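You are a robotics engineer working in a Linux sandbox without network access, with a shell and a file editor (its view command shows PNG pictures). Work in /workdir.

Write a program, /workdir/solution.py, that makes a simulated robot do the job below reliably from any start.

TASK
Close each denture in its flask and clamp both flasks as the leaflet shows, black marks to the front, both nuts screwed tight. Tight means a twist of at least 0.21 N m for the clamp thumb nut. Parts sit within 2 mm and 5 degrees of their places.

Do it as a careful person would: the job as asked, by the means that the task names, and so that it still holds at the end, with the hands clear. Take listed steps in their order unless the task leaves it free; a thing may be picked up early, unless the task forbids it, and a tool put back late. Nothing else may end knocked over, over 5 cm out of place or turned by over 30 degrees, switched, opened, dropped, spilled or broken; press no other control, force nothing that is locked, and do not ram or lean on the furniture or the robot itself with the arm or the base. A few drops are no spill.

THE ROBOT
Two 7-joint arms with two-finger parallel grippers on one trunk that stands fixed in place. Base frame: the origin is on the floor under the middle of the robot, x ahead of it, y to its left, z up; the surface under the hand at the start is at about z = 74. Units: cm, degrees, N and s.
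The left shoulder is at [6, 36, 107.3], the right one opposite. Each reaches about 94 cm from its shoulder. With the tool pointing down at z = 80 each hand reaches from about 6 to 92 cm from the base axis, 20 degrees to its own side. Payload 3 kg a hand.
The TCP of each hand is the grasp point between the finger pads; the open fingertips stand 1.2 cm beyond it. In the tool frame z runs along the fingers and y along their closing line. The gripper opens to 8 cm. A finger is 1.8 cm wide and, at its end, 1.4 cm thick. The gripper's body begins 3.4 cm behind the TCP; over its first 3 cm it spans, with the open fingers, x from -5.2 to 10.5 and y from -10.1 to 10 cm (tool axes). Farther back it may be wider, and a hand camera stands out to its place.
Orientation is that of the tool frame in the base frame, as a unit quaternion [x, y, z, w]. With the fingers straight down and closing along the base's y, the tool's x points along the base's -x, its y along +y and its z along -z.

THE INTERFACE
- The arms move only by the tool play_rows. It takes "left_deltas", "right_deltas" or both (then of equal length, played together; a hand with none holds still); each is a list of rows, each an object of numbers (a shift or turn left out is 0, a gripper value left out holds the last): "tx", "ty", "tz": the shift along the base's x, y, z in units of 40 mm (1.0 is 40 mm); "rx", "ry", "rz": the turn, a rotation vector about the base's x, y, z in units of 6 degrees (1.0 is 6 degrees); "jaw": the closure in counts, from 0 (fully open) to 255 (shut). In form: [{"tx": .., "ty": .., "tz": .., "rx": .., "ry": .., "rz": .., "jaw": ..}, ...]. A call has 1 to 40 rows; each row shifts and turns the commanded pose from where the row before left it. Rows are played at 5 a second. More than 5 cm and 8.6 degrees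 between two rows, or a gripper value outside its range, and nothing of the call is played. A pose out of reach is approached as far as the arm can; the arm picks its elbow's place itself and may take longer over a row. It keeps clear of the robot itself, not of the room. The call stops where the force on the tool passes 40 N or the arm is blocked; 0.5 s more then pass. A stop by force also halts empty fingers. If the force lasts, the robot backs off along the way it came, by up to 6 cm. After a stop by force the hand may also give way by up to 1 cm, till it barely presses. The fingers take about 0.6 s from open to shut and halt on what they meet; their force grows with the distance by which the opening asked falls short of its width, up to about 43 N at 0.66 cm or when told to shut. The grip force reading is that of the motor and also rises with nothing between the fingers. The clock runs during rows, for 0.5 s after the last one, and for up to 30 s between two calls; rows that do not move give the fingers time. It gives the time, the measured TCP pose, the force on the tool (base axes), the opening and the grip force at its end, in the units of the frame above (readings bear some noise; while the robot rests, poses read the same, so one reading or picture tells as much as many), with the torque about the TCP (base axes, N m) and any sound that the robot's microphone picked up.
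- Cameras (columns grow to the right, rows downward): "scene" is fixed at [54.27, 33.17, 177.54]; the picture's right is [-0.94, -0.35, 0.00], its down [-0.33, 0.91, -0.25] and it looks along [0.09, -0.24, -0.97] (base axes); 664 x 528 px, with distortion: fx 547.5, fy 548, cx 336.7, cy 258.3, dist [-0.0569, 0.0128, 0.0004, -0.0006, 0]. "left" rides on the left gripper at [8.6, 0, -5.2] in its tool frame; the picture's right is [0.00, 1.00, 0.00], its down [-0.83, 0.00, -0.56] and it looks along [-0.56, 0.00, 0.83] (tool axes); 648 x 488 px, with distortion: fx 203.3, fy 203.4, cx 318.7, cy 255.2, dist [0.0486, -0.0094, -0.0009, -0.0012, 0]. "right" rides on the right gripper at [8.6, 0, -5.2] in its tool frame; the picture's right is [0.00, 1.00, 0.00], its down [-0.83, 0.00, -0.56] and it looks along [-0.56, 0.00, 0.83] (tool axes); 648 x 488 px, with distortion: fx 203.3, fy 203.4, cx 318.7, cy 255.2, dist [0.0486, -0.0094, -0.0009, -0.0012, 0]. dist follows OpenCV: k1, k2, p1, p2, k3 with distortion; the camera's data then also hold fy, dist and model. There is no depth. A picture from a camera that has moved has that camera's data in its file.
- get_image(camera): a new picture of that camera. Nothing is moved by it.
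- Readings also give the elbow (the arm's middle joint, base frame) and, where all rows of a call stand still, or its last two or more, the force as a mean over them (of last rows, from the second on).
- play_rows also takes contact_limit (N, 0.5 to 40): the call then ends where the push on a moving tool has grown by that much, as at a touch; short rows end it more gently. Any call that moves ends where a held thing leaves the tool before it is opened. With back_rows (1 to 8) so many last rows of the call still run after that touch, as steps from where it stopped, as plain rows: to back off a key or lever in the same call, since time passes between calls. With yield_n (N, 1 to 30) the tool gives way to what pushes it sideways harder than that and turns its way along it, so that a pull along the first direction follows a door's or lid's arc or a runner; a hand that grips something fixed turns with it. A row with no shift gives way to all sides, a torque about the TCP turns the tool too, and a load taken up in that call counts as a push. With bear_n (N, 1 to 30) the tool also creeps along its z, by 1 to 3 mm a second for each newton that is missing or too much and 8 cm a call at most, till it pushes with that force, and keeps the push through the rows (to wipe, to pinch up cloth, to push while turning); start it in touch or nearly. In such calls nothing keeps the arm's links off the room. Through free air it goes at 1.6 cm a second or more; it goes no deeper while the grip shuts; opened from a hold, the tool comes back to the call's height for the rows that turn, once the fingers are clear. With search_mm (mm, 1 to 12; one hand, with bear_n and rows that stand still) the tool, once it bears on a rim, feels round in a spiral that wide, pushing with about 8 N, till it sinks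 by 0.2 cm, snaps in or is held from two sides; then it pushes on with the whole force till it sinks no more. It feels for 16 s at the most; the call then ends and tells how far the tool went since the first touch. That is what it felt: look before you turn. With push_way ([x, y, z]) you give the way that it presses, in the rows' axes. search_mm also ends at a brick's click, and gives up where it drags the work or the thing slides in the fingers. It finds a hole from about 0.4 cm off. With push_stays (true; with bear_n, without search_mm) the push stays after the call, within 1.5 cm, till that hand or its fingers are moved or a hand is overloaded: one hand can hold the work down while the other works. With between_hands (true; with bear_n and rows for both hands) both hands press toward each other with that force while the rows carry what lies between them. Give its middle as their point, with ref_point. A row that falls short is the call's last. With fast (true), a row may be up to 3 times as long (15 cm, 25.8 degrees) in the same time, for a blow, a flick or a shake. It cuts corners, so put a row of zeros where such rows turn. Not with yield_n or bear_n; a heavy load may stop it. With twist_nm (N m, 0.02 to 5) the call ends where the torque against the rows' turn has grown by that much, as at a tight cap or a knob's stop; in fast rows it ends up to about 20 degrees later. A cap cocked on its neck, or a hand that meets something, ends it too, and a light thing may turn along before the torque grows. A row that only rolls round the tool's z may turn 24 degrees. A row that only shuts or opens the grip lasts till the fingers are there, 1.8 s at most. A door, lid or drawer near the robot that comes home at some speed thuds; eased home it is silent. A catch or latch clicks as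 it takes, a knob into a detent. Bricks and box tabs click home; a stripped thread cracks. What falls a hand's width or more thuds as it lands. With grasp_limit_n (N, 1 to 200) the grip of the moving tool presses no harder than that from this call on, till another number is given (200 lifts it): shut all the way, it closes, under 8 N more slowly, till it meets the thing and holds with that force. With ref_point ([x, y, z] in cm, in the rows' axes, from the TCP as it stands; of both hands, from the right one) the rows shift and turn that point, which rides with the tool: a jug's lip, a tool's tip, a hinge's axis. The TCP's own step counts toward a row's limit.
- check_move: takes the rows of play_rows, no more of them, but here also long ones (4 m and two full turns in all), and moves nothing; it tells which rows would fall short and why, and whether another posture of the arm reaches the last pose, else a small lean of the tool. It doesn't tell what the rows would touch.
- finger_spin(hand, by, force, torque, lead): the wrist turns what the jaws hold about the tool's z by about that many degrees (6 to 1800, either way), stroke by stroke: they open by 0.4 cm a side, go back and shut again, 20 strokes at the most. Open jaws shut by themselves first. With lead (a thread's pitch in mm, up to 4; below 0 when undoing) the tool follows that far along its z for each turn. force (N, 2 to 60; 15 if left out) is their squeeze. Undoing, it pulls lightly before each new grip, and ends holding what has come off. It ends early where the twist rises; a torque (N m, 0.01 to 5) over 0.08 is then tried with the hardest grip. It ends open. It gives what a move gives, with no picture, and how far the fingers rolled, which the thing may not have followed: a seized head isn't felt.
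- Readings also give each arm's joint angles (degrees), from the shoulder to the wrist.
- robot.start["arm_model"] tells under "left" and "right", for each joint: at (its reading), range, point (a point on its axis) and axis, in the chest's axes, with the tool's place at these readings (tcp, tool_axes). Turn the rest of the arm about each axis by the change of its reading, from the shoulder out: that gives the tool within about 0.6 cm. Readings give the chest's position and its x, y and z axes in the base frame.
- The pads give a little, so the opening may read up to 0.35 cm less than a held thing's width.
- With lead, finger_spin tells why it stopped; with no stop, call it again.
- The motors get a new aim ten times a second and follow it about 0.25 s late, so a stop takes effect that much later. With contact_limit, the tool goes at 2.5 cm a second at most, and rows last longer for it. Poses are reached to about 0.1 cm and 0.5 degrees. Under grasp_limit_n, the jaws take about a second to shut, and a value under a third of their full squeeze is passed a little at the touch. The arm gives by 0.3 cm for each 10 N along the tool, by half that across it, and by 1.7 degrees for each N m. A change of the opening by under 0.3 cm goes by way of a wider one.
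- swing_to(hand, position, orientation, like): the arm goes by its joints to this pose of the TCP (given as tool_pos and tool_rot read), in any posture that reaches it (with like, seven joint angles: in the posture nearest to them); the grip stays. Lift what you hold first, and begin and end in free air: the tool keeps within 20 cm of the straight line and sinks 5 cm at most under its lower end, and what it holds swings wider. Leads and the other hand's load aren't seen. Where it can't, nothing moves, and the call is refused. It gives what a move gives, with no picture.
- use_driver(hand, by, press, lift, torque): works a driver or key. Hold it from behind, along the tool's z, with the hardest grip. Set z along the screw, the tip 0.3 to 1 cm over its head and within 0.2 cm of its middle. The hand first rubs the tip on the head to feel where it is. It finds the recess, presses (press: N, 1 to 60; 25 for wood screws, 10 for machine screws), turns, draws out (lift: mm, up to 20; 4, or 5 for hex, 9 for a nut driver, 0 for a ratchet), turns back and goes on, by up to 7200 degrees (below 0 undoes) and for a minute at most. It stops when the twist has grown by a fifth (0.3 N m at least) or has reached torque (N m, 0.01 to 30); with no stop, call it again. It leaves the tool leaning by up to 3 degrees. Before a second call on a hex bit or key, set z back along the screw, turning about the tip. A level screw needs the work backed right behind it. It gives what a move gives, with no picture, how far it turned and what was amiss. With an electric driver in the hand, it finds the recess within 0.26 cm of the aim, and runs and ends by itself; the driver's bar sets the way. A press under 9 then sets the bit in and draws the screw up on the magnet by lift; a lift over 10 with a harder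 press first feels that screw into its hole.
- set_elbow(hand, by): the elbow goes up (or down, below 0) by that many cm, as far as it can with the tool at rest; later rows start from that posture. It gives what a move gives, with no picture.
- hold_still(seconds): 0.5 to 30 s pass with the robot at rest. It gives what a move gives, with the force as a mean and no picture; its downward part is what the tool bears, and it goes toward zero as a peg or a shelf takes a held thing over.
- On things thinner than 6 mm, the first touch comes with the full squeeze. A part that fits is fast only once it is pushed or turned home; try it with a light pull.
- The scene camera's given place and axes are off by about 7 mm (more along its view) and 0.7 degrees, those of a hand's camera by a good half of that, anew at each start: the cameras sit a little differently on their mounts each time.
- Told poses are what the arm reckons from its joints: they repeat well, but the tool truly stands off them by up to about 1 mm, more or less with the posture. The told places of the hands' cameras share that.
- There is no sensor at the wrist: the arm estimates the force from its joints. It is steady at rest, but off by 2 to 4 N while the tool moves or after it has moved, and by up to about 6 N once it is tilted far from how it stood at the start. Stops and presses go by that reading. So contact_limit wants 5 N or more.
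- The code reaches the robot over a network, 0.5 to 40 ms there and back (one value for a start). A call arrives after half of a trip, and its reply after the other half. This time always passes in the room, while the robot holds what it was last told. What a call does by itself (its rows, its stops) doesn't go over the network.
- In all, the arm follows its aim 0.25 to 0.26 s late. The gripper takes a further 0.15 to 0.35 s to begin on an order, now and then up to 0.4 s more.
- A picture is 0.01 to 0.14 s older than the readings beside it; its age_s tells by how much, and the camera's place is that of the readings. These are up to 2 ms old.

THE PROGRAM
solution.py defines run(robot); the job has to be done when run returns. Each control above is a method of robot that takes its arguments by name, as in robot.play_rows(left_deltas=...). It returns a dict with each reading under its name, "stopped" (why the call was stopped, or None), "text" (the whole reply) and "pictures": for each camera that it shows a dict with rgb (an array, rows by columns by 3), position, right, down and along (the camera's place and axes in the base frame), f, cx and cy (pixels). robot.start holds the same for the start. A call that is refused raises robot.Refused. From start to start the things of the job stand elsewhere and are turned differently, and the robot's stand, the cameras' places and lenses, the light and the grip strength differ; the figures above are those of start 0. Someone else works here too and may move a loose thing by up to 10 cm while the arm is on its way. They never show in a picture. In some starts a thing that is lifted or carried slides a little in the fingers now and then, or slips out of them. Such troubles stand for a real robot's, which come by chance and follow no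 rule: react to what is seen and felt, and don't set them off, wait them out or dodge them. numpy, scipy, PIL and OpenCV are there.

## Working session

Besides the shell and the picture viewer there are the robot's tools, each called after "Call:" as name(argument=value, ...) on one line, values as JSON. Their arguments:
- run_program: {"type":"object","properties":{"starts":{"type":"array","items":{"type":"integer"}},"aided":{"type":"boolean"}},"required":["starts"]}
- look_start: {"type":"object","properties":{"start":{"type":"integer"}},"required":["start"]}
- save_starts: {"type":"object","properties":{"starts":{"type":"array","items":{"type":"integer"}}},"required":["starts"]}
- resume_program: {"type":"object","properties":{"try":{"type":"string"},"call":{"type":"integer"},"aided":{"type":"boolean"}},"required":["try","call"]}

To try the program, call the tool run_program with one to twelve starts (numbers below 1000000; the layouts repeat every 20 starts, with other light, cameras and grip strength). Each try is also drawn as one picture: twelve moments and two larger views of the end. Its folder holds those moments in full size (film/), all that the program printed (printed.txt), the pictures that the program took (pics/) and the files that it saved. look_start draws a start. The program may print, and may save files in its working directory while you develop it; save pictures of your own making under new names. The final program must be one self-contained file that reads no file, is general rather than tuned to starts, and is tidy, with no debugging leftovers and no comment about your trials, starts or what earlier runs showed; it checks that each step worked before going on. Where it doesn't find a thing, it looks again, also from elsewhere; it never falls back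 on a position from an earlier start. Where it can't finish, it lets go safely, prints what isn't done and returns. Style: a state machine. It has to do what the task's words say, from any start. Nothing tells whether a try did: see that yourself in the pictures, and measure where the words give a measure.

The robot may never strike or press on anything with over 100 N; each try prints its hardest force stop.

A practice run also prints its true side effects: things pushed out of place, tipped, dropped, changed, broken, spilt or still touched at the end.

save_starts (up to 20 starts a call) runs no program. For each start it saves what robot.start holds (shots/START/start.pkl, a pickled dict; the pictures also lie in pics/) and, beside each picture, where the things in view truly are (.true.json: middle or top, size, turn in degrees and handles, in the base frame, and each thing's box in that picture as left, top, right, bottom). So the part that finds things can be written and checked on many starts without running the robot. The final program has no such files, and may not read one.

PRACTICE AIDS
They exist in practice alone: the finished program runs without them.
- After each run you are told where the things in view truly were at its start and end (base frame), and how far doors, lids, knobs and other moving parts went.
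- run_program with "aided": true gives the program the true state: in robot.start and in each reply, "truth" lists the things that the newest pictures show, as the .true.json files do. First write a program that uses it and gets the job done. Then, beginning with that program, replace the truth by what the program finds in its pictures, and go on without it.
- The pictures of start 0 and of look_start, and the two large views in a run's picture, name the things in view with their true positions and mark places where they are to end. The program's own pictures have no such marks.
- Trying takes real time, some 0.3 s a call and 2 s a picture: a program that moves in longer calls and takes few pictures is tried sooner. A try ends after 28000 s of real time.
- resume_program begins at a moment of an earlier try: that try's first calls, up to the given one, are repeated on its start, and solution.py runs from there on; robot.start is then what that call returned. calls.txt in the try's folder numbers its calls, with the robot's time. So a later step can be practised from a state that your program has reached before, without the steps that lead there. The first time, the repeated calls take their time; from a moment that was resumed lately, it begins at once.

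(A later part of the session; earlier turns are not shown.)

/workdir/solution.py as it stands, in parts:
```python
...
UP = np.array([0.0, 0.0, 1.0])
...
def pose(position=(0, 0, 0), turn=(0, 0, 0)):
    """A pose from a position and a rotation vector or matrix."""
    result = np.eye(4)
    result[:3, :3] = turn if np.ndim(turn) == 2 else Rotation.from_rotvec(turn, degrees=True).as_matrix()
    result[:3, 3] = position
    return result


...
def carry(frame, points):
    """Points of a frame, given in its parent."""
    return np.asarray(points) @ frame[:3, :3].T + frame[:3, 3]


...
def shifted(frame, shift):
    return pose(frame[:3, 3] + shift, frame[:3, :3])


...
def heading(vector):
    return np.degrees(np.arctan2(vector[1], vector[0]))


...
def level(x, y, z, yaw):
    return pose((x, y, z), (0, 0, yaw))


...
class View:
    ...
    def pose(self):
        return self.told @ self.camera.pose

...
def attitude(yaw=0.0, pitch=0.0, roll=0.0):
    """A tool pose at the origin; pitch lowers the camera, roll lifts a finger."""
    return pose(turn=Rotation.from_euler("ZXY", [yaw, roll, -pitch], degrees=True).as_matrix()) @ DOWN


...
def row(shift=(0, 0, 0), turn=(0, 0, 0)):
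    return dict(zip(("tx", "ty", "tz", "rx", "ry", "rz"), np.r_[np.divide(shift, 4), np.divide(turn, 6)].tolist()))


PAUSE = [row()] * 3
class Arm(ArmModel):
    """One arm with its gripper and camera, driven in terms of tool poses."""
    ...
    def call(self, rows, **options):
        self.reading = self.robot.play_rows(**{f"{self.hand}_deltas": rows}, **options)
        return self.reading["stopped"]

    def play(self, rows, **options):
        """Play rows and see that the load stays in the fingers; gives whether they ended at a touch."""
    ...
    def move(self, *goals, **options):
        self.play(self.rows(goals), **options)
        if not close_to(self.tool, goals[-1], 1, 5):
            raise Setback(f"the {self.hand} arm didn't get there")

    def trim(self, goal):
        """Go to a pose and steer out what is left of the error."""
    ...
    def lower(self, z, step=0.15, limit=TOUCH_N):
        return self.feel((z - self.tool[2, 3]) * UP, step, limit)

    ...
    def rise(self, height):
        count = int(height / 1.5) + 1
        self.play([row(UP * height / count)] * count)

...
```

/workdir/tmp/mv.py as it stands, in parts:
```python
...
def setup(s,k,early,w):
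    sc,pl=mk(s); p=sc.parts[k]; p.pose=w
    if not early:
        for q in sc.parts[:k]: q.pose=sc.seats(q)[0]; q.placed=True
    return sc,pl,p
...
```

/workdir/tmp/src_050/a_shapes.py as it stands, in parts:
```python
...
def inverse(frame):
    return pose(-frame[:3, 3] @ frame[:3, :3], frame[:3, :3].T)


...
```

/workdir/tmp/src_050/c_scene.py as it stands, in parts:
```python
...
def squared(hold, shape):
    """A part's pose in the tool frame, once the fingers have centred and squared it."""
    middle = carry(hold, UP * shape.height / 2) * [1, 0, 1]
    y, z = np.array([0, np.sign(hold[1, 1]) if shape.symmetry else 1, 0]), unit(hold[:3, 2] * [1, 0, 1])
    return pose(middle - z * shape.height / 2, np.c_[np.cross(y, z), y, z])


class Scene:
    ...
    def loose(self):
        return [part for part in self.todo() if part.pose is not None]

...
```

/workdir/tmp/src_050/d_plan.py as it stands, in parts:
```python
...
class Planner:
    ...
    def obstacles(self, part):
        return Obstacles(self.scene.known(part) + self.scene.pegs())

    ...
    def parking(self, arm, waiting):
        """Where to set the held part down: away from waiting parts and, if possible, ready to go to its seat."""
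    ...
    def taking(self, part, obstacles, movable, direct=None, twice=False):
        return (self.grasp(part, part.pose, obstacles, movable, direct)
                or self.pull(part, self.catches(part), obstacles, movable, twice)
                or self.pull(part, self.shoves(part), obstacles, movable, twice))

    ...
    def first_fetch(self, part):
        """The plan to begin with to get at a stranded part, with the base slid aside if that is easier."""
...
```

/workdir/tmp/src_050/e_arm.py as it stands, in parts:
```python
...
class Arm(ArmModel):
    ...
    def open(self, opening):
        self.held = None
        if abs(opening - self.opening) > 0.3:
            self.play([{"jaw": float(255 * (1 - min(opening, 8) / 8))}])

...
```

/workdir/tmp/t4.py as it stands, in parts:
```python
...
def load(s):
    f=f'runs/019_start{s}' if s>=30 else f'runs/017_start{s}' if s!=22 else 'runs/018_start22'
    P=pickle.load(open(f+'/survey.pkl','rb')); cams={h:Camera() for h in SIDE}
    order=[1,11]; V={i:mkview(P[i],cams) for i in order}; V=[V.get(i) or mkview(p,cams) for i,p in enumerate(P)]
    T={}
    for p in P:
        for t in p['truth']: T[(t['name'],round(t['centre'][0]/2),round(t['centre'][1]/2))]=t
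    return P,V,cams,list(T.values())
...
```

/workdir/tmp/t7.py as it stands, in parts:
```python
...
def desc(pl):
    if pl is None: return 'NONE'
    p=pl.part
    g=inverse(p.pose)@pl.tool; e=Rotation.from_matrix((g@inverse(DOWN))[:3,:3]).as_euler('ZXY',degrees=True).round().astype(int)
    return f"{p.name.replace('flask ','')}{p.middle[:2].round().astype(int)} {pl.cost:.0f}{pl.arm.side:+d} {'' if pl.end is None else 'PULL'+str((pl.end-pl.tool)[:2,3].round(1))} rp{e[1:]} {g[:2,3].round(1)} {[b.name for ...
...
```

Call:
run_program(starts=[90,91,92,93,94,95,96,97,98,99])

```text
start 90: the program ran to its end; ended at 1399 s after 653 calls; force stops 0; side effects: none; picture: runs/051_start90/film.png
truly, at the start (base frame, cm): brass flask bottom middle [64.9, 15.8, 76.1], turned 179.0 degrees; pink denture middle [73.5, 26.0, 75.6], turned -90.0 degrees; brass flask ring middle [56.9, 26.6, 76.2], turned 70.0 degrees; brass flask cover middle [75.5, 15.8, 75.6], turned 70.0 degrees; silver flask bottom middle [60.5, -18.6, 76.1], turned 109.0 degrees; red denture middle [73.7, -30.8, 75.6], turned 9.0 degrees; silver flask ring middle [63.5, -30.0, 76.2], turned -90.0 degrees; silver flask cover middle [73.1, -20.5, 75.6], turned -93.0 degrees; blue press bar middle [59.6, -2.4, 75.3], turned 171.0 degrees; yellow clamp spring middle [83.6, -10.9, 75.9], turned -179.0 degrees; yellow clamp spring middle [89.7, -8.3, 75.1], turned 84.0 degrees; clamp thumb nut middle [83.5, -20.3, 75.6], turned -15.0 degrees; clamp thumb nut middle [82.5, -25.8, 75.6], turned -135.0 degrees; grey parts board middle [71.0, -1.5, 75.0], turned -90.0 degrees; flask clamp base middle [74.0, -1.5, 83.0], turned -90.0 degrees; teal t-shirt middle [68.6, -55.0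, 78.5], its own corners (two of the hem, then the upper outer ends) [[73.0, -41.4, 74.6], [70.4, -55.0, 74.5], [60.9, -46.4, 74.7], [76.5, -48.0, 74.5]], the middle of its top edge [67.7, -69.0, 75.3], 13% lying open
truly, at the end (base frame, cm): brass flask bottom middle [73.9, -1.6, 77.8], turned -90.0 degrees; brass flask ring middle [73.9, -1.6, 79.9], turned -90.0 degrees; brass flask cover middle [73.9, -1.6, 81.5], turned -90.0 degrees; silver flask bottom middle [74.0, -1.5, 83.0], turned -90.0 degrees; silver flask ring middle [74.0, -1.5, 85.1], turned -90.0 degrees; silver flask cover middle [73.9, -1.6, 86.7], turned -90.0 degrees; blue press bar middle [73.9, -1.6, 87.4], turned 89.0 degrees; yellow clamp spring middle [73.9, -7.8, 89.0], turned -142.0 degrees; yellow clamp spring middle [74.0, 4.7, 89.0], turned 38.0 degrees; clamp thumb nut middle [73.9, 4.6, 90.9], turned -98.0 degrees; clamp thumb nut middle [73.8, -7.8, 90.9], turned -160.0 degrees; teal t-shirt middle [68.6, -55.0, 78.5], its own corners (two of the hem, then the upper outer ends) [[73.0, -41.4, 74.6], [70.4, -55.0, 74.5], [60.9, -46.4, 74.7], [76.5, -48.0, 74.5]], the middle of its top edge [67.7, -69.0, 75.3], 13% lying open; folded teal t-shirt middle [75.2, 50.2, 76.9], turned -89.0 degrees; folded teal t-shirt middle [75.7, 50.7, 74.9], turned -91.0 degrees; grey laundry basket middle [81.5, -55.0, 76.5], turned -90.0 degrees; teal t-shirt middle [93.6, -55.1, 78.5], its own corners (two of the hem, then the upper outer ends) [[96.0, -41.0, 74.6], [95.4, -54.8, 74.5], [84.8, -47.6, 74.7], [100.4, -47.1, 74.5]], the middle of its top edge [94.6, -69.0, 75.3], 13% lying open
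Both flasks are closed and clamped.

start 91: the program ran to its end; ended at 1381 s after 645 calls; force stops 0; side effects: none; picture: runs/051_start91/film.png
truly, at the start (base frame, cm): brass flask bottom middle [83.3, -1.2, 76.1], turned 92.0 degrees; pink denture middle [73.5, 31.0, 75.6], turned -90.0 degrees; brass flask ring middle [55.8, 29.0, 76.2], turned 17.0 degrees; brass flask cover middle [62.3, 18.4, 75.6], turned 117.0 degrees; silver flask bottom middle [55.6, -15.9, 76.0], turned 91.0 degrees; red denture middle [73.5, -24.0, 75.6], turned -90.0 degrees; silver flask ring middle [63.5, -25.0, 76.2], turned -90.0 degrees; silver flask cover middle [85.5, 12.7, 75.6], turned 125.0 degrees; blue press bar middle [59.0, -0.7, 75.3], turned 18.0 degrees; yellow clamp spring middle [79.6, 29.0, 75.9], turned -147.0 degrees; yellow clamp spring middle [83.3, 33.2, 75.9], turned -123.0 degrees; clamp thumb nut middle [83.2, -10.8, 75.6], turned 46.0 degrees; clamp thumb nut middle [82.0, -18.5, 75.6], turned -90.0 degrees; teal t-shirt middle [68.6, -50.0, 78.5], its own corners (two of the hem, then the upper outer ends) [[73.0, -36.4, 74.6], [70.5, -50.0, 74.5], [60.9, -41.4, 74.7], [76.5, -43.0, 74.5]], the middle of its top edge [67.7, -63.9, 75.3], 13% lying open; grey laundry basket middle [81.5, -50.0, 76.5], turned -90.0 degrees; grey parts board middle [71.0, 3.5, 75.0], turned -90.0 degrees
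truly, at the end (base frame, cm): brass flask bottom middle [74.0, 3.4, 77.8], turned -90.0 degrees; brass flask ring middle [73.9, 3.4, 79.9], turned -90.0 degrees; brass flask cover middle [73.9, 3.4, 81.5], turned -90.0 degrees; silver flask bottom middle [73.9, 3.4, 83.0], turned -90.0 degrees; silver flask ring middle [73.9, 3.4, 85.1], turned -90.0 degrees; silver flask cover middle [74.0, 3.3, 86.7], turned -90.0 degrees; blue press bar middle [74.0, 3.4, 87.4], turned 90.0 degrees; yellow clamp spring middle [74.0, 9.7, 89.0], turned -168.0 degrees; yellow clamp spring middle [74.0, -2.7, 89.0], turned -125.0 degrees; clamp thumb nut middle [74.0, 9.6, 90.9], turned -1.0 degrees; clamp thumb nut middle [74.0, -2.8, 90.9], turned -113.0 degrees; teal t-shirt middle [68.6, -50.0, 78.5], its own corners (two of the hem, then the upper outer ends) [[73.0, -36.4, 74.6], [70.5, -50.0, 74.5], [60.9, -41.4, 74.7], [76.5, -43.0, 74.5]], the middle of its top edge [67.7, -63.9, 75.3], 13% lying open; folded teal t-shirt middle [75.1, 55.3, 76.9], turned -89.0 degrees; folded teal t-shirt middle [75.7, 55.7, 74.9], turned -91.0 degrees; grey laundry basket middle [81.5, -50.0, 76.5], turned -90.0 degrees; teal t-shirt middle [93.6, -50.0, 78.5], its own corners (two of the hem, then the upper outer ends) [[96.0, -35.9, 74.6], [95.4, -49.8, 74.5], [84.8, -42.6, 74.7], [100.4, -42.0, 74.5]], the middle of its top edge [94.6, -64.0, 75.3], 13% lying open
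Both flasks are closed and clamped.

start 92: the program ran to its end; ended at 1454 s after 683 calls; force stops 0; side effects: none; picture: runs/051_start92/film.png
truly, at the start (base frame, cm): brass flask bottom middle [85.6, -5.2, 76.1], turned 98.0 degrees; pink denture middle [73.5, 21.0, 75.6], turned -90.0 degrees; brass flask ring middle [57.3, 11.9, 76.2], turned 0.0 degrees; brass flask cover middle [71.2, 9.0, 75.6], turned -60.0 degrees; silver flask bottom middle [57.1, -22.6, 76.1], turned 13.0 degrees; red denture middle [73.4, -35.9, 75.6], turned 95.0 degrees; silver flask ring middle [65.0, -33.0, 76.2], turned -93.0 degrees; silver flask cover middle [73.5, -23.0, 75.6], turned -90.0 degrees; blue press bar middle [62.5, 19.9, 75.3], turned -1.0 degrees; yellow clamp spring middle [78.4, 18.6, 75.9], turned 86.0 degrees; yellow clamp spring middle [82.0, 20.5, 75.9], turned 34.0 degrees; clamp thumb nut middle [82.4, -18.9, 75.6], turned 25.0 degrees; clamp thumb nut middle [82.0, -28.5, 75.6], turned -90.0 degrees; grey parts board middle [71.0, -6.5, 75.0], turned -90.0 degrees; flask clamp base middle [74.0, -6.5, 83.0], turned -90.0 degrees
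truly, at the end (base frame, cm): brass flask bottom middle [73.7, -6.6, 77.8], turned -90.0 degrees; brass flask ring middle [73.7, -6.6, 79.9], turned -90.0 degrees; brass flask cover middle [73.7, -6.6, 81.5], turned -90.0 degrees; silver flask bottom middle [73.6, -6.6, 83.0], turned -90.0 degrees; silver flask ring middle [73.7, -6.5, 85.1], turned -90.0 degrees; silver flask cover middle [73.7, -6.5, 86.7], turned -91.0 degrees; blue press bar middle [73.8, -6.6, 87.4], turned -90.0 degrees; yellow clamp spring middle [73.7, -12.7, 89.0], turned -6.0 degrees; clamp thumb nut middle [73.7, -0.4, 90.9], turned -166.0 degrees; clamp thumb nut middle [73.7, -12.8, 90.9], turned -120.0 degrees; folded teal t-shirt middle [75.2, 45.2, 76.9], turned -89.0 degrees; teal t-shirt middle [68.6, -60.0, 78.5], its own corners (two of the hem, then the upper outer ends) [[73.0, -46.4, 74.6], [70.4, -60.0, 74.5], [60.9, -51.4, 74.7], [76.4, -53.0, 74.5]], the middle of its top edge [67.7, -74.0, 75.3], 13% lying open; folded teal t-shirt middle [75.7, 45.7, 74.9], turned -91.0 degrees; grey laundry basket middle [81.5, -60.0, 76.5], turned -90.0 degrees; teal t-shirt middle [93.6, -60.1, 78.5], its own corners (two of the hem, then the upper outer ends) [[96.0, -46.0, 74.6], [95.4, -59.8, 74.5], [84.8, -52.6, 74.7], [100.4, -52.1, 74.5]], the middle of its top edge [94.6, -74.0, 75.3], 13% lying open
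Both flasks are closed and clamped.

start 93: the program ran to its end; ended at 1458 s after 721 calls; force stops 0; side effects: none; picture: runs/051_start93/film.png
truly, at the start (base frame, cm): brass flask bottom middle [55.6, 26.3, 76.0], turned -15.0 degrees; pink denture middle [73.5, 36.0, 75.6], turned -90.0 degrees; brass flask ring middle [81.9, 37.5, 76.2], turned 83.0 degrees; brass flask cover middle [73.5, 25.0, 75.6], turned -90.0 degrees; silver flask bottom middle [62.8, 12.1, 76.1], turned 82.0 degrees; red denture middle [73.5, -19.0, 75.6], turned -90.0 degrees; silver flask ring middle [57.5, -22.4, 76.2], turned 63.0 degrees; silver flask cover middle [73.5, -8.0, 75.6], turned -90.0 degrees; blue press bar middle [54.5, 6.8, 75.0], turned -94.0 degrees; yellow clamp spring middle [84.0, 0.1, 75.9], turned 100.0 degrees; yellow clamp spring middle [94.3, 33.4, 75.1], turned -7.0 degrees; clamp thumb nut middle [80.7, -4.7, 75.6], turned 66.0 degrees; clamp thumb nut middle [82.0, -13.5, 75.6], turned -90.0 degrees; teal t-shirt middle [68.6, -45.0, 78.5], its own corners (two of the hem, then the upper outer ends) [[73.0, -31.4, 74.6], [70.4, -45.0, 74.5], [60.9, -36.4, 74.7], [76.5, -38.0, 74.5]], the middle of its top edge [67.7, -59.0, 75.3], 13% lying open; grey parts board middle [71.0, 8.5, 75.0], turned -90.0 degrees; flask clamp base middle [74.0, 8.5, 83.0], turned -90.0 degrees
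truly, at the end (base frame, cm): brass flask bottom middle [73.9, 8.5, 77.8], turned -90.0 degrees; brass flask ring middle [73.9, 8.4, 79.9], turned -90.0 degrees; brass flask cover middle [73.9, 8.4, 81.5], turned -90.0 degrees; silver flask bottom middle [73.9, 8.5, 83.0], turned -91.0 degrees; silver flask ring middle [73.9, 8.5, 85.1], turned -91.0 degrees; silver flask cover middle [73.9, 8.5, 86.7], turned -91.0 degrees; blue press bar middle [74.0, 8.4, 87.4], turned -91.0 degrees; yellow clamp spring middle [74.0, 14.7, 89.0], turned 173.0 degrees; yellow clamp spring middle [73.9, 2.3, 89.0], turned 23.0 degrees; clamp thumb nut middle [74.0, 14.7, 90.9], turned -12.0 degrees; clamp thumb nut middle [73.9, 2.3, 90.9], turned -47.0 degrees; teal t-shirt middle [68.6, -45.0, 78.5], its own corners (two of the hem, then the upper outer ends) [[73.0, -31.4, 74.6], [70.4, -45.0, 74.5], [60.9, -36.4, 74.7], [76.5, -38.0, 74.5]], the middle of its top edge [67.7, -59.0, 75.3], 13% lying open; folded teal t-shirt middle [75.2, 60.2, 76.9], turned -89.0 degrees; grey laundry basket middle [81.5, -45.0, 76.5], turned -90.0 degrees; folded teal t-shirt middle [75.7, 60.7, 74.9], turned -91.0 degrees; teal t-shirt middle [93.6, -45.1, 78.5], its own corners (two of the hem, then the upper outer ends) [[96.0, -31.0, 74.6], [95.4, -44.8, 74.5], [84.8, -37.6, 74.7], [100.4, -37.1, 74.5]], the middle of its top edge [94.6, -59.0, 75.3], 13% lying open
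Setback: the brass flask cover isn't where it was
Both flasks are closed and clamped.

start 94: the program ran to its end; ended at 1914 s after 942 calls; force stops 0; side effects: none; picture: runs/051_start94/film.png
truly, at the start (base frame, cm): brass flask bottom middle [77.3, 27.2, 76.1], turned 31.0 degrees; pink denture middle [73.5, 36.0, 75.6], turned -90.0 degrees; brass flask ring middle [63.5, 37.0, 76.2], turned -90.0 degrees; brass flask cover middle [75.7, -7.1, 75.6], turned -86.0 degrees; silver flask bottom middle [61.3, 12.1, 76.1], turned 83.0 degrees; red denture middle [73.5, -19.0, 75.6], turned -90.0 degrees; silver flask ring middle [56.5, -16.9, 76.2], turned 39.0 degrees; silver flask cover middle [86.9, 14.2, 75.5], turned 113.0 degrees; blue press bar middle [53.5, -0.7, 74.5], turned 89.0 degrees; yellow clamp spring middle [65.4, -5.7, 75.9], turned 129.0 degrees; yellow clamp spring middle [87.5, 3.0, 75.1], turned -134.0 degrees; clamp thumb nut middle [83.8, -6.4, 75.6], turned 79.0 degrees; clamp thumb nut middle [82.3, -16.3, 75.6], turned -146.0 degrees; teal t-shirt middle [68.6, -45.0, 78.5], its own corners (two of the hem, then the upper outer ends) [[73.0, -31.4, 74.6], [70.4, -45.0, 74.5], [60.9, -36.4, 74.7], [76.5, -38.0, 74.5]], the middle of its top edge [67.7, -59.0, 75.3], 13% lying open; grey laundry basket middle [81.5, -45.0, 76.5], turned -90.0 degrees; flask clamp base middle [74.0, 8.5, 83.0], turned -90.0 degrees
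truly, at the end (base frame, cm): brass flask bottom middle [73.5, 8.8, 77.8], turned -88.0 degrees; brass flask ring middle [73.4, 8.8, 79.9], turned -88.0 degrees; brass flask cover middle [73.4, 8.8, 81.5], turned -88.0 degrees; silver flask bottom middle [73.4, 8.8, 83.0], turned -88.0 degrees; silver flask ring middle [73.5, 8.8, 85.1], turned -88.0 degrees; silver flask cover middle [73.5, 8.8, 86.7], turned -88.0 degrees; blue press bar middle [73.4, 8.7, 87.4], turned 91.0 degrees; yellow clamp spring middle [73.3, 15.0, 89.0], turned 159.0 degrees; yellow clamp spring middle [73.7, 2.6, 89.0], turned 144.0 degrees; clamp thumb nut middle [73.3, 15.0, 90.9], turned 46.0 degrees; clamp thumb nut middle [73.7, 2.6, 90.9], turned 45.0 degrees; teal t-shirt middle [68.6, -45.0, 78.5], its own corners (two of the hem, then the upper outer ends) [[73.0, -31.4, 74.6], [70.4, -45.0, 74.5], [60.9, -36.4, 74.7], [76.5, -38.0, 74.5]], the middle of its top edge [67.7, -59.0, 75.3], 13% lying open; folded teal t-shirt middle [75.2, 60.2, 76.9], turned -89.0 degrees; grey laundry basket middle [81.5, -45.0, 76.5], turned -90.0 degrees; folded teal t-shirt middle [75.7, 60.7, 74.9], turned -91.0 degrees; teal t-shirt middle [93.6, -45.1, 78.5], its own corners (two of the hem, then the upper outer ends) [[96.0, -31.0, 74.6], [95.4, -44.8, 74.5], [84.8, -37.6, 74.7], [100.4, -37.1, 74.5]], the middle of its top edge [94.6, -59.0, 75.3], 13% lying open
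Setback: the brass flask cover isn't in the fingers as it should be
Setback: the blue press bar isn't in the fingers as it should be
Setback: the yellow spring isn't in the fingers as it should be
Both flasks are closed and clamped.

start 95: the program ran to its end; ended at 1526 s after 754 calls; force stops 0; side effects: none; picture: runs/051_start95/film.png
truly, at the start (base frame, cm): brass flask bottom middle [63.5, 19.5, 76.1], turned -90.0 degrees; pink denture middle [73.9, 29.5, 75.6], turned 111.0 degrees; brass flask ring middle [60.8, 31.4, 76.2], turned 11.0 degrees; brass flask cover middle [73.5, 20.0, 75.6], turned -90.0 degrees; silver flask bottom middle [57.9, -12.4, 76.1], turned 99.0 degrees; red denture middle [73.5, -24.0, 75.6], turned -90.0 degrees; silver flask ring middle [56.4, -22.6, 76.2], turned 179.0 degrees; silver flask cover middle [73.5, -13.0, 75.6], turned -90.0 degrees; blue press bar middle [62.0, 3.5, 75.3], turned -90.0 degrees; yellow clamp spring middle [58.1, 25.0, 75.9], turned 173.0 degrees; yellow clamp spring middle [87.8, 16.8, 75.1], turned -15.0 degrees; clamp thumb nut middle [80.2, -8.0, 75.6], turned -175.0 degrees; clamp thumb nut middle [80.0, -19.0, 75.6], turned -92.0 degrees; flask clamp base middle [74.0, 3.5, 83.0], turned -90.0 degrees; grey parts board middle [71.0, 3.5, 75.0], turned -90.0 degrees; teal t-shirt middle [68.6, -50.0, 78.5], its own corners (two of the hem, then the upper outer ends) [[73.0, -36.4, 74.6], [70.4, -50.0, 74.5], [60.9, -41.4, 74.7], [76.5, -43.0, 74.5]], the middle of its top edge [67.7, -64.0, 75.3], 13% lying open
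truly, at the end (base frame, cm): brass flask bottom middle [74.0, 3.4, 77.8], turned -90.0 degrees; brass flask ring middle [74.0, 3.4, 79.9], turned -90.0 degrees; brass flask cover middle [74.0, 3.4, 81.5], turned -90.0 degrees; silver flask bottom middle [74.0, 3.4, 83.0], turned -90.0 degrees; silver flask ring middle [74.0, 3.4, 85.1], turned -90.0 degrees; silver flask cover middle [74.1, 3.5, 86.7], turned -90.0 degrees; blue press bar middle [74.1, 3.4, 87.4], turned -90.0 degrees; yellow clamp spring middle [74.1, 9.7, 89.0], turned -142.0 degrees; yellow clamp spring middle [74.1, -2.7, 89.0], turned -83.0 degrees; clamp thumb nut middle [74.0, 9.7, 90.9], turned 142.0 degrees; clamp thumb nut middle [74.0, -2.7, 90.9], turned -135.0 degrees; teal t-shirt middle [68.6, -50.0, 78.5], its own corners (two of the hem, then the upper outer ends) [[73.0, -36.4, 74.6], [70.4, -50.0, 74.5], [60.9, -41.4, 74.7], [76.5, -43.0, 74.5]], the middle of its top edge [67.7, -64.0, 75.3], 13% lying open; folded teal t-shirt middle [75.2, 55.2, 76.9], turned -89.0 degrees; folded teal t-shirt middle [75.7, 55.7, 74.9], turned -91.0 degrees; grey laundry basket middle [81.5, -50.0, 76.5], turned -90.0 degrees; teal t-shirt middle [93.6, -50.1, 78.5], its own corners (two of the hem, then the upper outer ends) [[96.0, -36.0, 74.6], [95.4, -49.8, 74.5], [84.8, -42.6, 74.7], [100.4, -42.1, 74.5]], the middle of its top edge [94.6, -64.0, 75.3], 13% lying open
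Setback: the hand met something on its way into the clamp
Setback: the yellow spring isn't in the fingers as it should be
Both flasks are closed and clamped.

start 96: the program ran to its end; ended at 1384 s after 651 calls; force stops 0; side effects: none; picture: runs/051_start96/film.png
truly, at the start (base frame, cm): brass flask bottom middle [59.1, 25.0, 76.1], turned 4.0 degrees; pink denture middle [75.1, 29.9, 75.6], turned 111.0 degrees; brass flask ring middle [84.3, 7.5, 76.2], turned 78.0 degrees; brass flask cover middle [73.5, 20.0, 75.6], turned -90.0 degrees; silver flask bottom middle [60.4, -11.5, 76.1], turned -131.0 degrees; red denture middle [73.5, -24.0, 75.6], turned -90.0 degrees; silver flask ring middle [55.5, -27.6, 76.1], turned -82.0 degrees; silver flask cover middle [71.9, -14.4, 75.6], turned -108.0 degrees; blue press bar middle [60.1, 4.5, 75.3], turned -7.0 degrees; yellow clamp spring middle [88.8, 24.2, 75.1], turned -96.0 degrees; yellow clamp spring middle [65.1, 33.9, 75.9], turned 130.0 degrees; clamp thumb nut middle [83.3, -5.7, 75.6], turned 68.0 degrees; clamp thumb nut middle [83.6, -17.8, 75.6], turned 166.0 degrees; flask clamp base middle [74.0, 3.5, 83.0], turned -90.0 degrees; grey parts board middle [71.0, 3.5, 75.0], turned -90.0 degrees; teal t-shirt middle [68.6, -50.0, 78.5], its own corners (two of the hem, then the upper outer ends) [[73.0, -36.4, 74.6], [70.4, -50.0, 74.5], [60.9, -41.4, 74.7], [76.5, -43.0, 74.5]], the middle of its top edge [67.7, -64.0, 75.3], 13% lying open
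truly, at the end (base frame, cm): brass flask bottom middle [73.9, 3.6, 77.8], turned -91.0 degrees; brass flask ring middle [73.9, 3.6, 79.9], turned -91.0 degrees; brass flask cover middle [73.9, 3.6, 81.5], turned -91.0 degrees; silver flask bottom middle [73.9, 3.5, 83.0], turned -91.0 degrees; silver flask ring middle [74.0, 3.5, 85.1], turned -91.0 degrees; silver flask cover middle [74.0, 3.5, 86.7], turned -91.0 degrees; blue press bar middle [74.0, 3.6, 87.4], turned -91.0 degrees; yellow clamp spring middle [73.9, -2.5, 89.0], turned -84.0 degrees; yellow clamp spring middle [74.0, 9.8, 89.0], turned 97.0 degrees; clamp thumb nut middle [74.1, 9.8, 90.9], turned 45.0 degrees; clamp thumb nut middle [73.9, -2.6, 90.9], turned 12.0 degrees; teal t-shirt middle [68.6, -50.0, 78.5], its own corners (two of the hem, then the upper outer ends) [[73.0, -36.4, 74.6], [70.4, -50.0, 74.5], [60.9, -41.4, 74.7], [76.5, -43.0, 74.5]], the middle of its top edge [67.7, -64.0, 75.3], 13% lying open; folded teal t-shirt middle [75.2, 55.2, 76.9], turned -89.0 degrees; folded teal t-shirt middle [75.7, 55.7, 74.9], turned -91.0 degrees; grey laundry basket middle [81.5, -50.0, 76.5], turned -90.0 degrees; teal t-shirt middle [93.6, -50.1, 78.5], its own corners (two of the hem, then the upper outer ends) [[96.0, -36.0, 74.6], [95.4, -49.8, 74.5], [84.8, -42.6, 74.7], [100.4, -42.1, 74.5]], the middle of its top edge [94.6, -64.0, 75.3], 13% lying open
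Both flasks are closed and clamped.

start 97: the program ran to its end; ended at 1753 s after 812 calls; force stops 0; side effects: none; picture: runs/051_start97/film.png
truly, at the start (base frame, cm): brass flask bottom middle [84.1, 3.1, 76.1], turned -101.0 degrees; pink denture middle [75.9, 23.6, 75.6], turned 128.0 degrees; brass flask ring middle [78.3, 13.9, 76.2], turned -90.0 degrees; brass flask cover middle [65.5, 14.5, 75.6], turned -116.0 degrees; silver flask bottom middle [61.5, -4.4, 76.1], turned -13.0 degrees; red denture middle [73.5, -29.0, 75.6], turned -90.0 degrees; silver flask ring middle [61.1, -32.0, 76.2], turned 88.0 degrees; silver flask cover middle [71.4, -16.8, 75.6], turned -60.0 degrees; blue press bar middle [55.1, 12.0, 75.1], turned 83.0 degrees; yellow clamp spring middle [82.0, 27.1, 75.9], turned 17.0 degrees; yellow clamp spring middle [88.6, 10.8, 75.1], turned -103.0 degrees; clamp thumb nut middle [83.0, -14.2, 75.6], turned -165.0 degrees; clamp thumb nut middle [82.6, -26.4, 75.6], turned 175.0 degrees; flask clamp base middle [74.0, -1.5, 83.0], turned -90.0 degrees; grey parts board middle [71.0, -1.5, 75.0], turned -90.0 degrees
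truly, at the end (base frame, cm): brass flask bottom middle [73.8, -1.8, 77.8], turned -91.0 degrees; brass flask ring middle [73.8, -1.8, 79.9], turned -91.0 degrees; brass flask cover middle [73.7, -1.8, 81.5], turned -91.0 degrees; silver flask bottom middle [73.7, -1.8, 83.0], turned -91.0 degrees; silver flask ring middle [73.7, -1.8, 85.1], turned -91.0 degrees; silver flask cover middle [73.8, -1.8, 86.7], turned -91.0 degrees; blue press bar middle [73.9, -1.7, 87.4], turned 89.0 degrees; yellow clamp spring middle [73.9, 4.5, 89.0], turned 8.0 degrees; yellow clamp spring middle [73.8, -7.9, 89.0], turned -86.0 degrees; clamp thumb nut middle [73.9, 4.4, 90.9], turned 129.0 degrees; clamp thumb nut middle [73.7, -8.0, 90.9], turned 161.0 degrees; teal t-shirt middle [68.6, -55.0, 78.5], its own corners (two of the hem, then the upper outer ends) [[73.0, -41.4, 74.6], [70.4, -55.0, 74.5], [60.9, -46.4, 74.7], [76.5, -48.0, 74.5]], the middle of its top edge [67.7, -69.0, 75.3], 13% lying open; folded teal t-shirt middle [75.2, 50.2, 76.9], turned -89.0 degrees; folded teal t-shirt middle [75.7, 50.7, 74.9], turned -91.0 degrees; grey laundry basket middle [81.5, -55.0, 76.5], turned -90.0 degrees; teal t-shirt middle [93.6, -55.1, 78.5], its own corners (two of the hem, then the upper outer ends) [[96.0, -41.0, 74.6], [95.4, -54.8, 74.5], [84.8, -47.6, 74.7], [100.4, -47.1, 74.5]], the middle of its top edge [94.6, -69.0, 75.3], 13% lying open
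Setback: the brass flask ring isn't where it was
Setback: the black nut isn't in the fingers as it should be
Both flasks are closed and clamped.

start 98: the program ran to its end; ended at 1454 s after 649 calls; force stops 0; side effects: none; picture: runs/051_start98/film.png
truly, at the start (base frame, cm): brass flask bottom middle [58.8, 20.5, 76.1], turned -14.0 degrees; pink denture middle [73.5, 31.0, 75.6], turned -90.0 degrees; brass flask ring middle [60.0, 31.7, 76.2], turned 95.0 degrees; brass flask cover middle [73.5, 20.0, 75.6], turned -90.0 degrees; silver flask bottom middle [54.5, 4.5, 75.8], turned 87.0 degrees; red denture middle [73.8, -21.9, 75.6], turned -10.0 degrees; silver flask ring middle [82.7, -26.5, 76.2], turned -3.0 degrees; silver flask cover middle [56.4, -27.8, 75.6], turned 2.0 degrees; blue press bar middle [61.3, -15.7, 75.3], turned -38.0 degrees; yellow clamp spring middle [84.1, -1.9, 75.9], turned 33.0 degrees; yellow clamp spring middle [85.5, 17.8, 75.9], turned -153.0 degrees; clamp thumb nut middle [83.3, -12.8, 75.6], turned -103.0 degrees; clamp thumb nut middle [82.0, -18.5, 75.6], turned -90.0 degrees; flask clamp base middle [74.0, 3.5, 83.0], turned -90.0 degrees; grey parts board middle [71.0, 3.5, 75.0], turned -90.0 degrees; teal t-shirt middle [68.6, -50.0, 78.5], its own corners (two of the hem, then the upper outer ends) [[73.0, -36.4, 74.6], [70.4, -50.0, 74.5], [60.9, -41.4, 74.7], [76.5, -43.0, 74.5]], the middle of its top edge [67.7, -64.0, 75.3], 13% lying open
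truly, at the end (base frame, cm): brass flask bottom middle [73.9, 3.3, 77.8], turned -90.0 degrees; brass flask ring middle [73.9, 3.3, 79.9], turned -90.0 degrees; brass flask cover middle [73.9, 3.3, 81.5], turned -90.0 degrees; silver flask bottom middle [73.9, 3.4, 83.0], turned -90.0 degrees; silver flask ring middle [73.9, 3.4, 85.1], turned -90.0 degrees; silver flask cover middle [74.0, 3.4, 86.7], turned -90.0 degrees; blue press bar middle [73.9, 3.4, 87.4], turned -90.0 degrees; yellow clamp spring middle [73.9, -2.9, 89.0], turned -36.0 degrees; yellow clamp spring middle [73.9, 9.6, 89.0], turned -146.0 degrees; clamp thumb nut middle [73.9, 9.5, 90.9], turned -132.0 degrees; clamp thumb nut middle [73.9, -2.9, 90.9], turned -125.0 degrees; teal t-shirt middle [68.6, -50.0, 78.5], its own corners (two of the hem, then the upper outer ends) [[73.0, -36.4, 74.6], [70.4, -50.0, 74.5], [60.9, -41.4, 74.7], [76.5, -43.0, 74.5]], the middle of its top edge [67.7, -64.0, 75.3], 13% lying open; folded teal t-shirt middle [75.2, 55.2, 76.9], turned -89.0 degrees; folded teal t-shirt middle [75.7, 55.7, 74.9], turned -91.0 degrees; grey laundry basket middle [81.5, -50.0, 76.5], turned -90.0 degrees; teal t-shirt middle [93.6, -50.1, 78.5], its own corners (two of the hem, then the upper outer ends) [[96.0, -36.0, 74.6], [95.4, -49.8, 74.5], [84.8, -42.6, 74.7], [100.4, -42.1, 74.5]], the middle of its top edge [94.6, -64.0, 75.3], 13% lying open
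Both flasks are closed and clamped.

start 99: the program ran to its end; ended at 1352 s after 643 calls; force stops 0; side effects: none; picture: runs/051_start99/film.png
truly, at the start (base frame, cm): brass flask bottom middle [60.4, 21.7, 76.1], turned -7.0 degrees; pink denture middle [72.2, 31.5, 75.6], turned -34.0 degrees; brass flask ring middle [80.8, 31.8, 76.2], turned 82.0 degrees; brass flask cover middle [73.5, 20.0, 75.6], turned -90.0 degrees; silver flask bottom middle [63.4, -9.3, 76.1], turned -100.0 degrees; red denture middle [73.5, -24.0, 75.6], turned -90.0 degrees; silver flask ring middle [83.2, -28.2, 76.2], turned -1.0 degrees; silver flask cover middle [62.3, -26.6, 75.6], turned -153.0 degrees; blue press bar middle [62.3, 5.5, 75.3], turned 95.0 degrees; yellow clamp spring middle [88.9, 16.2, 75.1], turned 57.0 degrees; yellow clamp spring middle [82.1, 19.8, 75.9], turned -170.0 degrees; clamp thumb nut middle [82.0, -13.0, 75.6], turned 141.0 degrees; clamp thumb nut middle [80.7, -21.8, 75.6], turned -117.0 degrees; teal t-shirt middle [68.6, -50.0, 78.5], its own corners (two of the hem, then the upper outer ends) [[73.0, -36.4, 74.6], [70.4, -50.0, 74.5], [60.9, -41.4, 74.7], [76.5, -43.0, 74.5]], the middle of its top edge [67.7, -64.0, 75.3], 13% lying open; grey parts board middle [71.0, 3.5, 75.0], turned -90.0 degrees; flask clamp base middle [74.0, 3.5, 83.0], turned -90.0 degrees
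truly, at the end (base frame, cm): brass flask bottom middle [74.0, 3.5, 77.8], turned -90.0 degrees; brass flask ring middle [74.0, 3.5, 79.9], turned -90.0 degrees; brass flask cover middle [74.0, 3.5, 81.5], turned -90.0 degrees; silver flask bottom middle [74.0, 3.5, 83.0], turned -90.0 degrees; silver flask ring middle [74.0, 3.5, 85.1], turned -89.0 degrees; silver flask cover middle [74.0, 3.5, 86.7], turned -90.0 degrees; blue press bar middle [74.0, 3.5, 87.4], turned 89.0 degrees; yellow clamp spring middle [74.0, -2.7, 89.0], turned -32.0 degrees; yellow clamp spring middle [74.0, 9.8, 89.0], turned -176.0 degrees; clamp thumb nut middle [74.0, 9.7, 90.9], turned 98.0 degrees; clamp thumb nut middle [74.0, -2.7, 90.9], turned -144.0 degrees; teal t-shirt middle [68.6, -50.0, 78.5], its own corners (two of the hem, then the upper outer ends) [[73.0, -36.4, 74.6], [70.4, -50.0, 74.5], [60.9, -41.4, 74.7], [76.5, -43.0, 74.5]], the middle of its top edge [67.7, -64.0, 75.3], 13% lying open; folded teal t-shirt middle [75.2, 55.2, 76.9], turned -89.0 degrees; folded teal t-shirt middle [75.7, 55.7, 74.9], turned -91.0 degrees; grey laundry basket middle [81.5, -50.0, 76.5], turned -90.0 degrees; teal t-shirt middle [93.6, -50.1, 78.5], its own corners (two of the hem, then the upper outer ends) [[96.0, -36.0, 74.6], [95.4, -49.8, 74.5], [84.8, -42.6, 74.7], [100.4, -42.1, 74.5]], the middle of its top edge [94.6, -64.0, 75.3], 13% lying open
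Both flasks are closed and clamped.
```

```bash
cd /workdir; head -1 tmp/mv0.txt; grep -c " ok " tmp/mv0.txt; grep FAIL tmp/mv0.txt | cut -c1-110; tail -1 tmp/mv0.txt; cat > tmp/a.py <<'E'
import cv2,glob,json,numpy as np
fs=sorted(glob.glob('runs/051_start92/pics/*.png'),key=lambda f:int(f.split('/')[-1].split('_')[0]))
print(fs[-6:],json.load(open(fs[-5][:-3]+'json')))
fs=[f for f in fs if 'scene' not in f]
ims=[cv2.imread(f)[::-1,::-1][60:420,130:530] for f in fs[-5:-2]]
cv2.imwrite('tmp/a.png',np.hstack(ims))
E
./py tmp/a.py
```

```text
960 88
28
6 FAIL (20, 3, True) brass flask cover [90.5  3. ] -95 by 3.5  t34
7 FAIL (20, 3, True) brass flask cover [92.  11.7] -82 by 3.5  t51
16 FAIL (21, 7, True) silver flask cover [ 93.6 -12.9] 66 by 8.5  t10
17 FAIL (21, 7, True) silver flask cover [91.6 -7.9] 61 by 8.5 park park park park park park park park park pa
27 FAIL (24, 3, True) brass flask cover [93.1  7.6] -135 by 8.5  t16
47 FAIL (28, 3, True) brass flask cover [89.  -1.7] -89 by -1.5  t7
51 FAIL (31, 0, True) brass flask bottom [91.7  0.1] 60 by 3.5  t4
52 FAIL (31, 0, True) brass flask bottom [89.2  1.1] 68 by 3.5  t6
53 FAIL (31, 0, True) brass flask bottom [92.  -1.3] 119 by 3.5  t4
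61 FAIL (32, 0, True) brass flask bottom [94.1 -5.4] 72 by -6.5  t7
62 FAIL (32, 0, True) brass flask bottom [90.8 -1.6] 112 by -6.5  t4
63 FAIL (32, 0, True) brass flask bottom [90.5 -2.3] 70 by -6.5  t4
63 FAIL (32, 0, True) brass flask bottom [90.5 -2.3] 70 by -6.5  t4
['runs/051_start92/pics/682_right.png', 'runs/051_start92/pics/691_right.png', 'runs/051_start92/pics/700_right.png', 'runs/051_start92/pics/710_right.png', 'runs/051_start92/pics/718_right.png', 'runs/051_start92/pics/729_right.png'] {'position': [79.78, -6.9, 100.02], 'right': [-0.7346, -0.6785, 0.003], 'down': [-0.5607, 0.6095, 0.5604], 'along': [-0.382, 0.41, -0.8282], 'f': 203.3, 'cx': 318.7, 'cy': 255.2, 'fy': 203.4, 'dist': [0.0486, -0.0094, -0.0009, -0.0012, 0], 'model': 'radial', 'age_s': 0.103}
```

View /workdir/tmp/a.png

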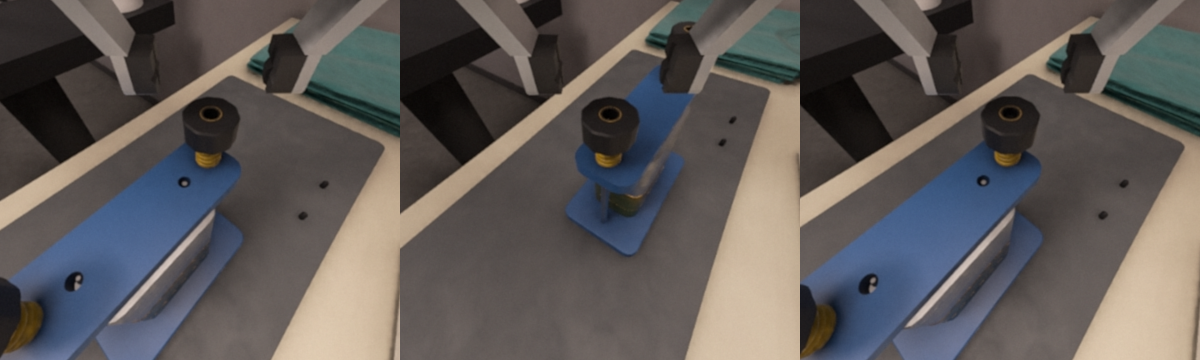

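```bash
cd /workdir && cat > tmp/dent.py <<'E'
import cv2,glob,json,sys,numpy as np
BY=[3.5,8.5,-1.5,3.5,8.5,8.5,3.5,3.5,-1.5,3.5,-1.5,3.5,-6.5,8.5,8.5,3.5,3.5,-1.5,3.5,3.5]
out=[]
for d in sorted(sum((glob.glob('runs/'+a) for a in sys.argv[1:]),[])):
    s=int(d.split('start')[1]); by=BY[s%20]
    fs=sorted([f for f in glob.glob(d+'/pics/*.png') if 'scene' not in f],key=lambda f:int(f.split('/')[-1].split('_')[0]))
    for z in (78.6,83.8):
        best=None
        for f in fs:
            c=json.load(open(f[:-3]+'json')); p=np.array(c['position'])
            if np.linalg.norm(p-(74,by,z))>17: continue
            u=np.linspace(4.6,-4.6,130); X,Y=np.meshgrid(74+u*.8,by+u*1.15,indexing='ij')
            P=(np.stack([X,Y,0*X+z],-1)-p)@np.array([c['right'],c['down'],c['along']]).T
            if P[...,2].min()<1: continue
            q=P[...,:2]/P[...,2:]; r=(q**2).sum(-1,keepdims=True); q=q*(1+c['dist'][0]*r+c['dist'][1]*r*r)*c['f']+(c['cx'],c['cy'])
            im=cv2.remap(cv2.imread(f),q.astype(np.float32),None,cv2.INTER_CUBIC); m=im[30:100,35:95].astype(float)
            red=((m[...,2]>1.35*m[...,1])&(m[...,0]>.72*m[...,1])&(m[...,2]>30)).mean()
            if red>.07: best=im
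        if best is not None:
            im=cv2.resize(np.clip(best*(230/np.percentile(best,98)),0,255).astype(np.uint8),(160,112)); cv2.putText(im,str(s),(2,13),0,.45,(0,255,255),1); out.append(im)
print(len(out))
while len(out)%8: out.append(out[0]*0)
cv2.imwrite('tmp/a.png',np.vstack([np.hstack(out[i:i+8]) for i in range(0,len(out),8)]))
E
./py tmp/dent.py '050_*' '051_*'
```

```text
38
```

View /workdir/tmp/a.png

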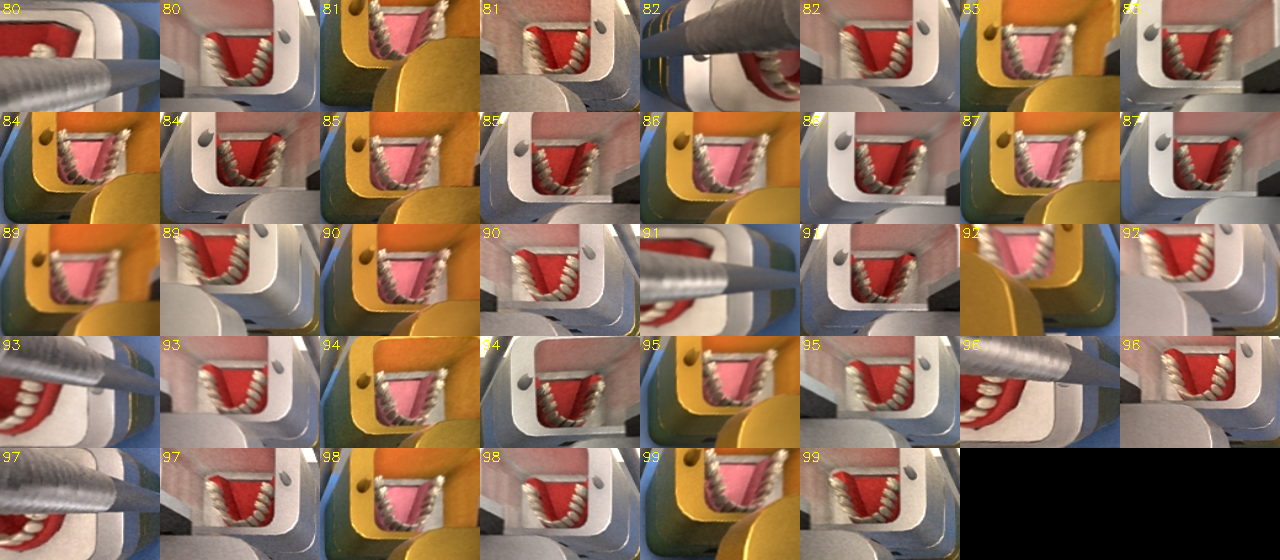

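```bash
cd /workdir && sed -i 's/            if red>.07: best=im/            w=im.astype(float); brass=((w[...,0]<.4*w[...,1])\&(w[...,2]>40)).mean()\n            if red>.07 and (brass>.2)==(z<80): best=im/' tmp/dent.py && ./py tmp/dent.py '050_start8[02]' '051_start9[1367]'; cat > tmp/b.py <<'E'
from tmp.mv import *
C=pickle.load(open('tmp/mv.pkl','rb'))
sc,pl,p=setup(*C[17])
for it in range(4):
    pl.lane=[]; t0=time.time(); g=pl.first_fetch(p); q=g.part; print(desc(g),[l[1,3] for l in pl.lane],round(time.time()-t0),desc(pl.taking(p,pl.obstacles(p),set(sc.loose())-{p},twice=True)),flush=True)
    a=g.arm; a.held=q; a.tool=g.tool; a.hold=squared(inverse(g.tool)@q.pose,q.shape); q.pose=pl.parking(a,[p]); print('  ->',q.middle)
E
timeout 500 ./py tmp/b.py
```

```text
12
silver ring[ 64 -20] 0-1  rp[0 0] [0.4 0. ]  [] 7 silver cover[92 -8] 569-1 PULL[ 0.  -5.3] rp[ 0 45] [-2.  1.] ['black nut', 'silver flask ring', 'black nut']
  -> [ 63.  -19.7  75.9]
silver ring[ 63 -20] 0-1  rp[0 0] [0.4 0. ]  [] 7 silver cover[92 -8] 568-1 PULL[ 0.  -5.3] rp[ 0 45] [-2.  1.] ['black nut', 'silver flask ring', 'black nut']
  -> [ 63.  -19.7  75.9]
silver ring[ 63 -20] 0-1  rp[0 0] [0.4 0. ]  [] 7 silver cover[92 -8] 568-1 PULL[ 0.  -5.3] rp[ 0 45] [-2.  1.] ['black nut', 'silver flask ring', 'black nut']
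  -> [ 63.  -19.7  75.9]
silver ring[ 63 -20] 0-1  rp[0 0] [0.4 0. ]  [] 7 silver cover[92 -8] 568-1 PULL[ 0.  -5.3] rp[ 0 45] [-2.  1.] ['black nut', 'silver flask ring', 'black nut']
  -> [ 63.  -19.7  75.9]
```

View /workdir/tmp/a.png

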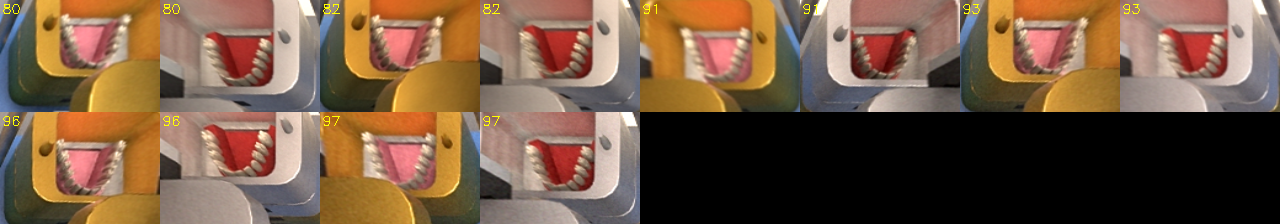

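```bash
cd /workdir
cat src/[a-e]_*.py > solution.py; cat >> solution.py <<'E'

def run(robot):
    robot.start.setdefault('arm_model', {'left': {'point': [[6, 36, 0]]}})
    a = Arm(robot, 'left')
    def where(tag):
        a.play(PAUSE); o = robot.get_image(camera='left')
        t = [t for t in o['truth'] if t['name'] == 'silver flask cover'][0]
        print(tag, np.round(t['centre'], 1), t['yaw'], a.tool[:3, 3].round(1))
        return level(*t['centre'][:2], 74, t['yaw'])
    a.rise(3); a.open(0)
    for d, n in (((0, 8, 0), 10), ((0, -6, 0), 16), ((0, 6, 0), 6)):
        p = where('at')
        c = min((carry(p, (x, y, 1.0)) for x in (-3.6, 3.6) for y in (-2.1, 2.1)), key=lambda c: c[0])
        tool = pose(c) @ attitude(heading(c - a.shoulder) + 180, -40) @ pose((0.9, 0, -1.2))
        if tool[0, 2] < 0: tool = pose(c) @ attitude(heading(c - a.shoulder), -40) @ pose((0.9, 0, -1.2))
        a.move(shifted(tool, 4 * UP)); a.trim(shifted(tool, 2 * UP))
        print(c.round(1), a.lower(tool[2, 3] - 0.5), (a.tool - tool)[:3, 3].round(2), a.reading['left_contact_force'])
        a.call(PAUSE + [row(np.divide(d, 25))] * 25, bear_n=n, push_way=[0, 0, -1])
        print(a.reading['stopped'], (a.tool - tool)[:3, 3].round(2), a.reading['left_contact_force'])
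        a.rise(6)
    where('end')
E
```

```text
(no output)
```

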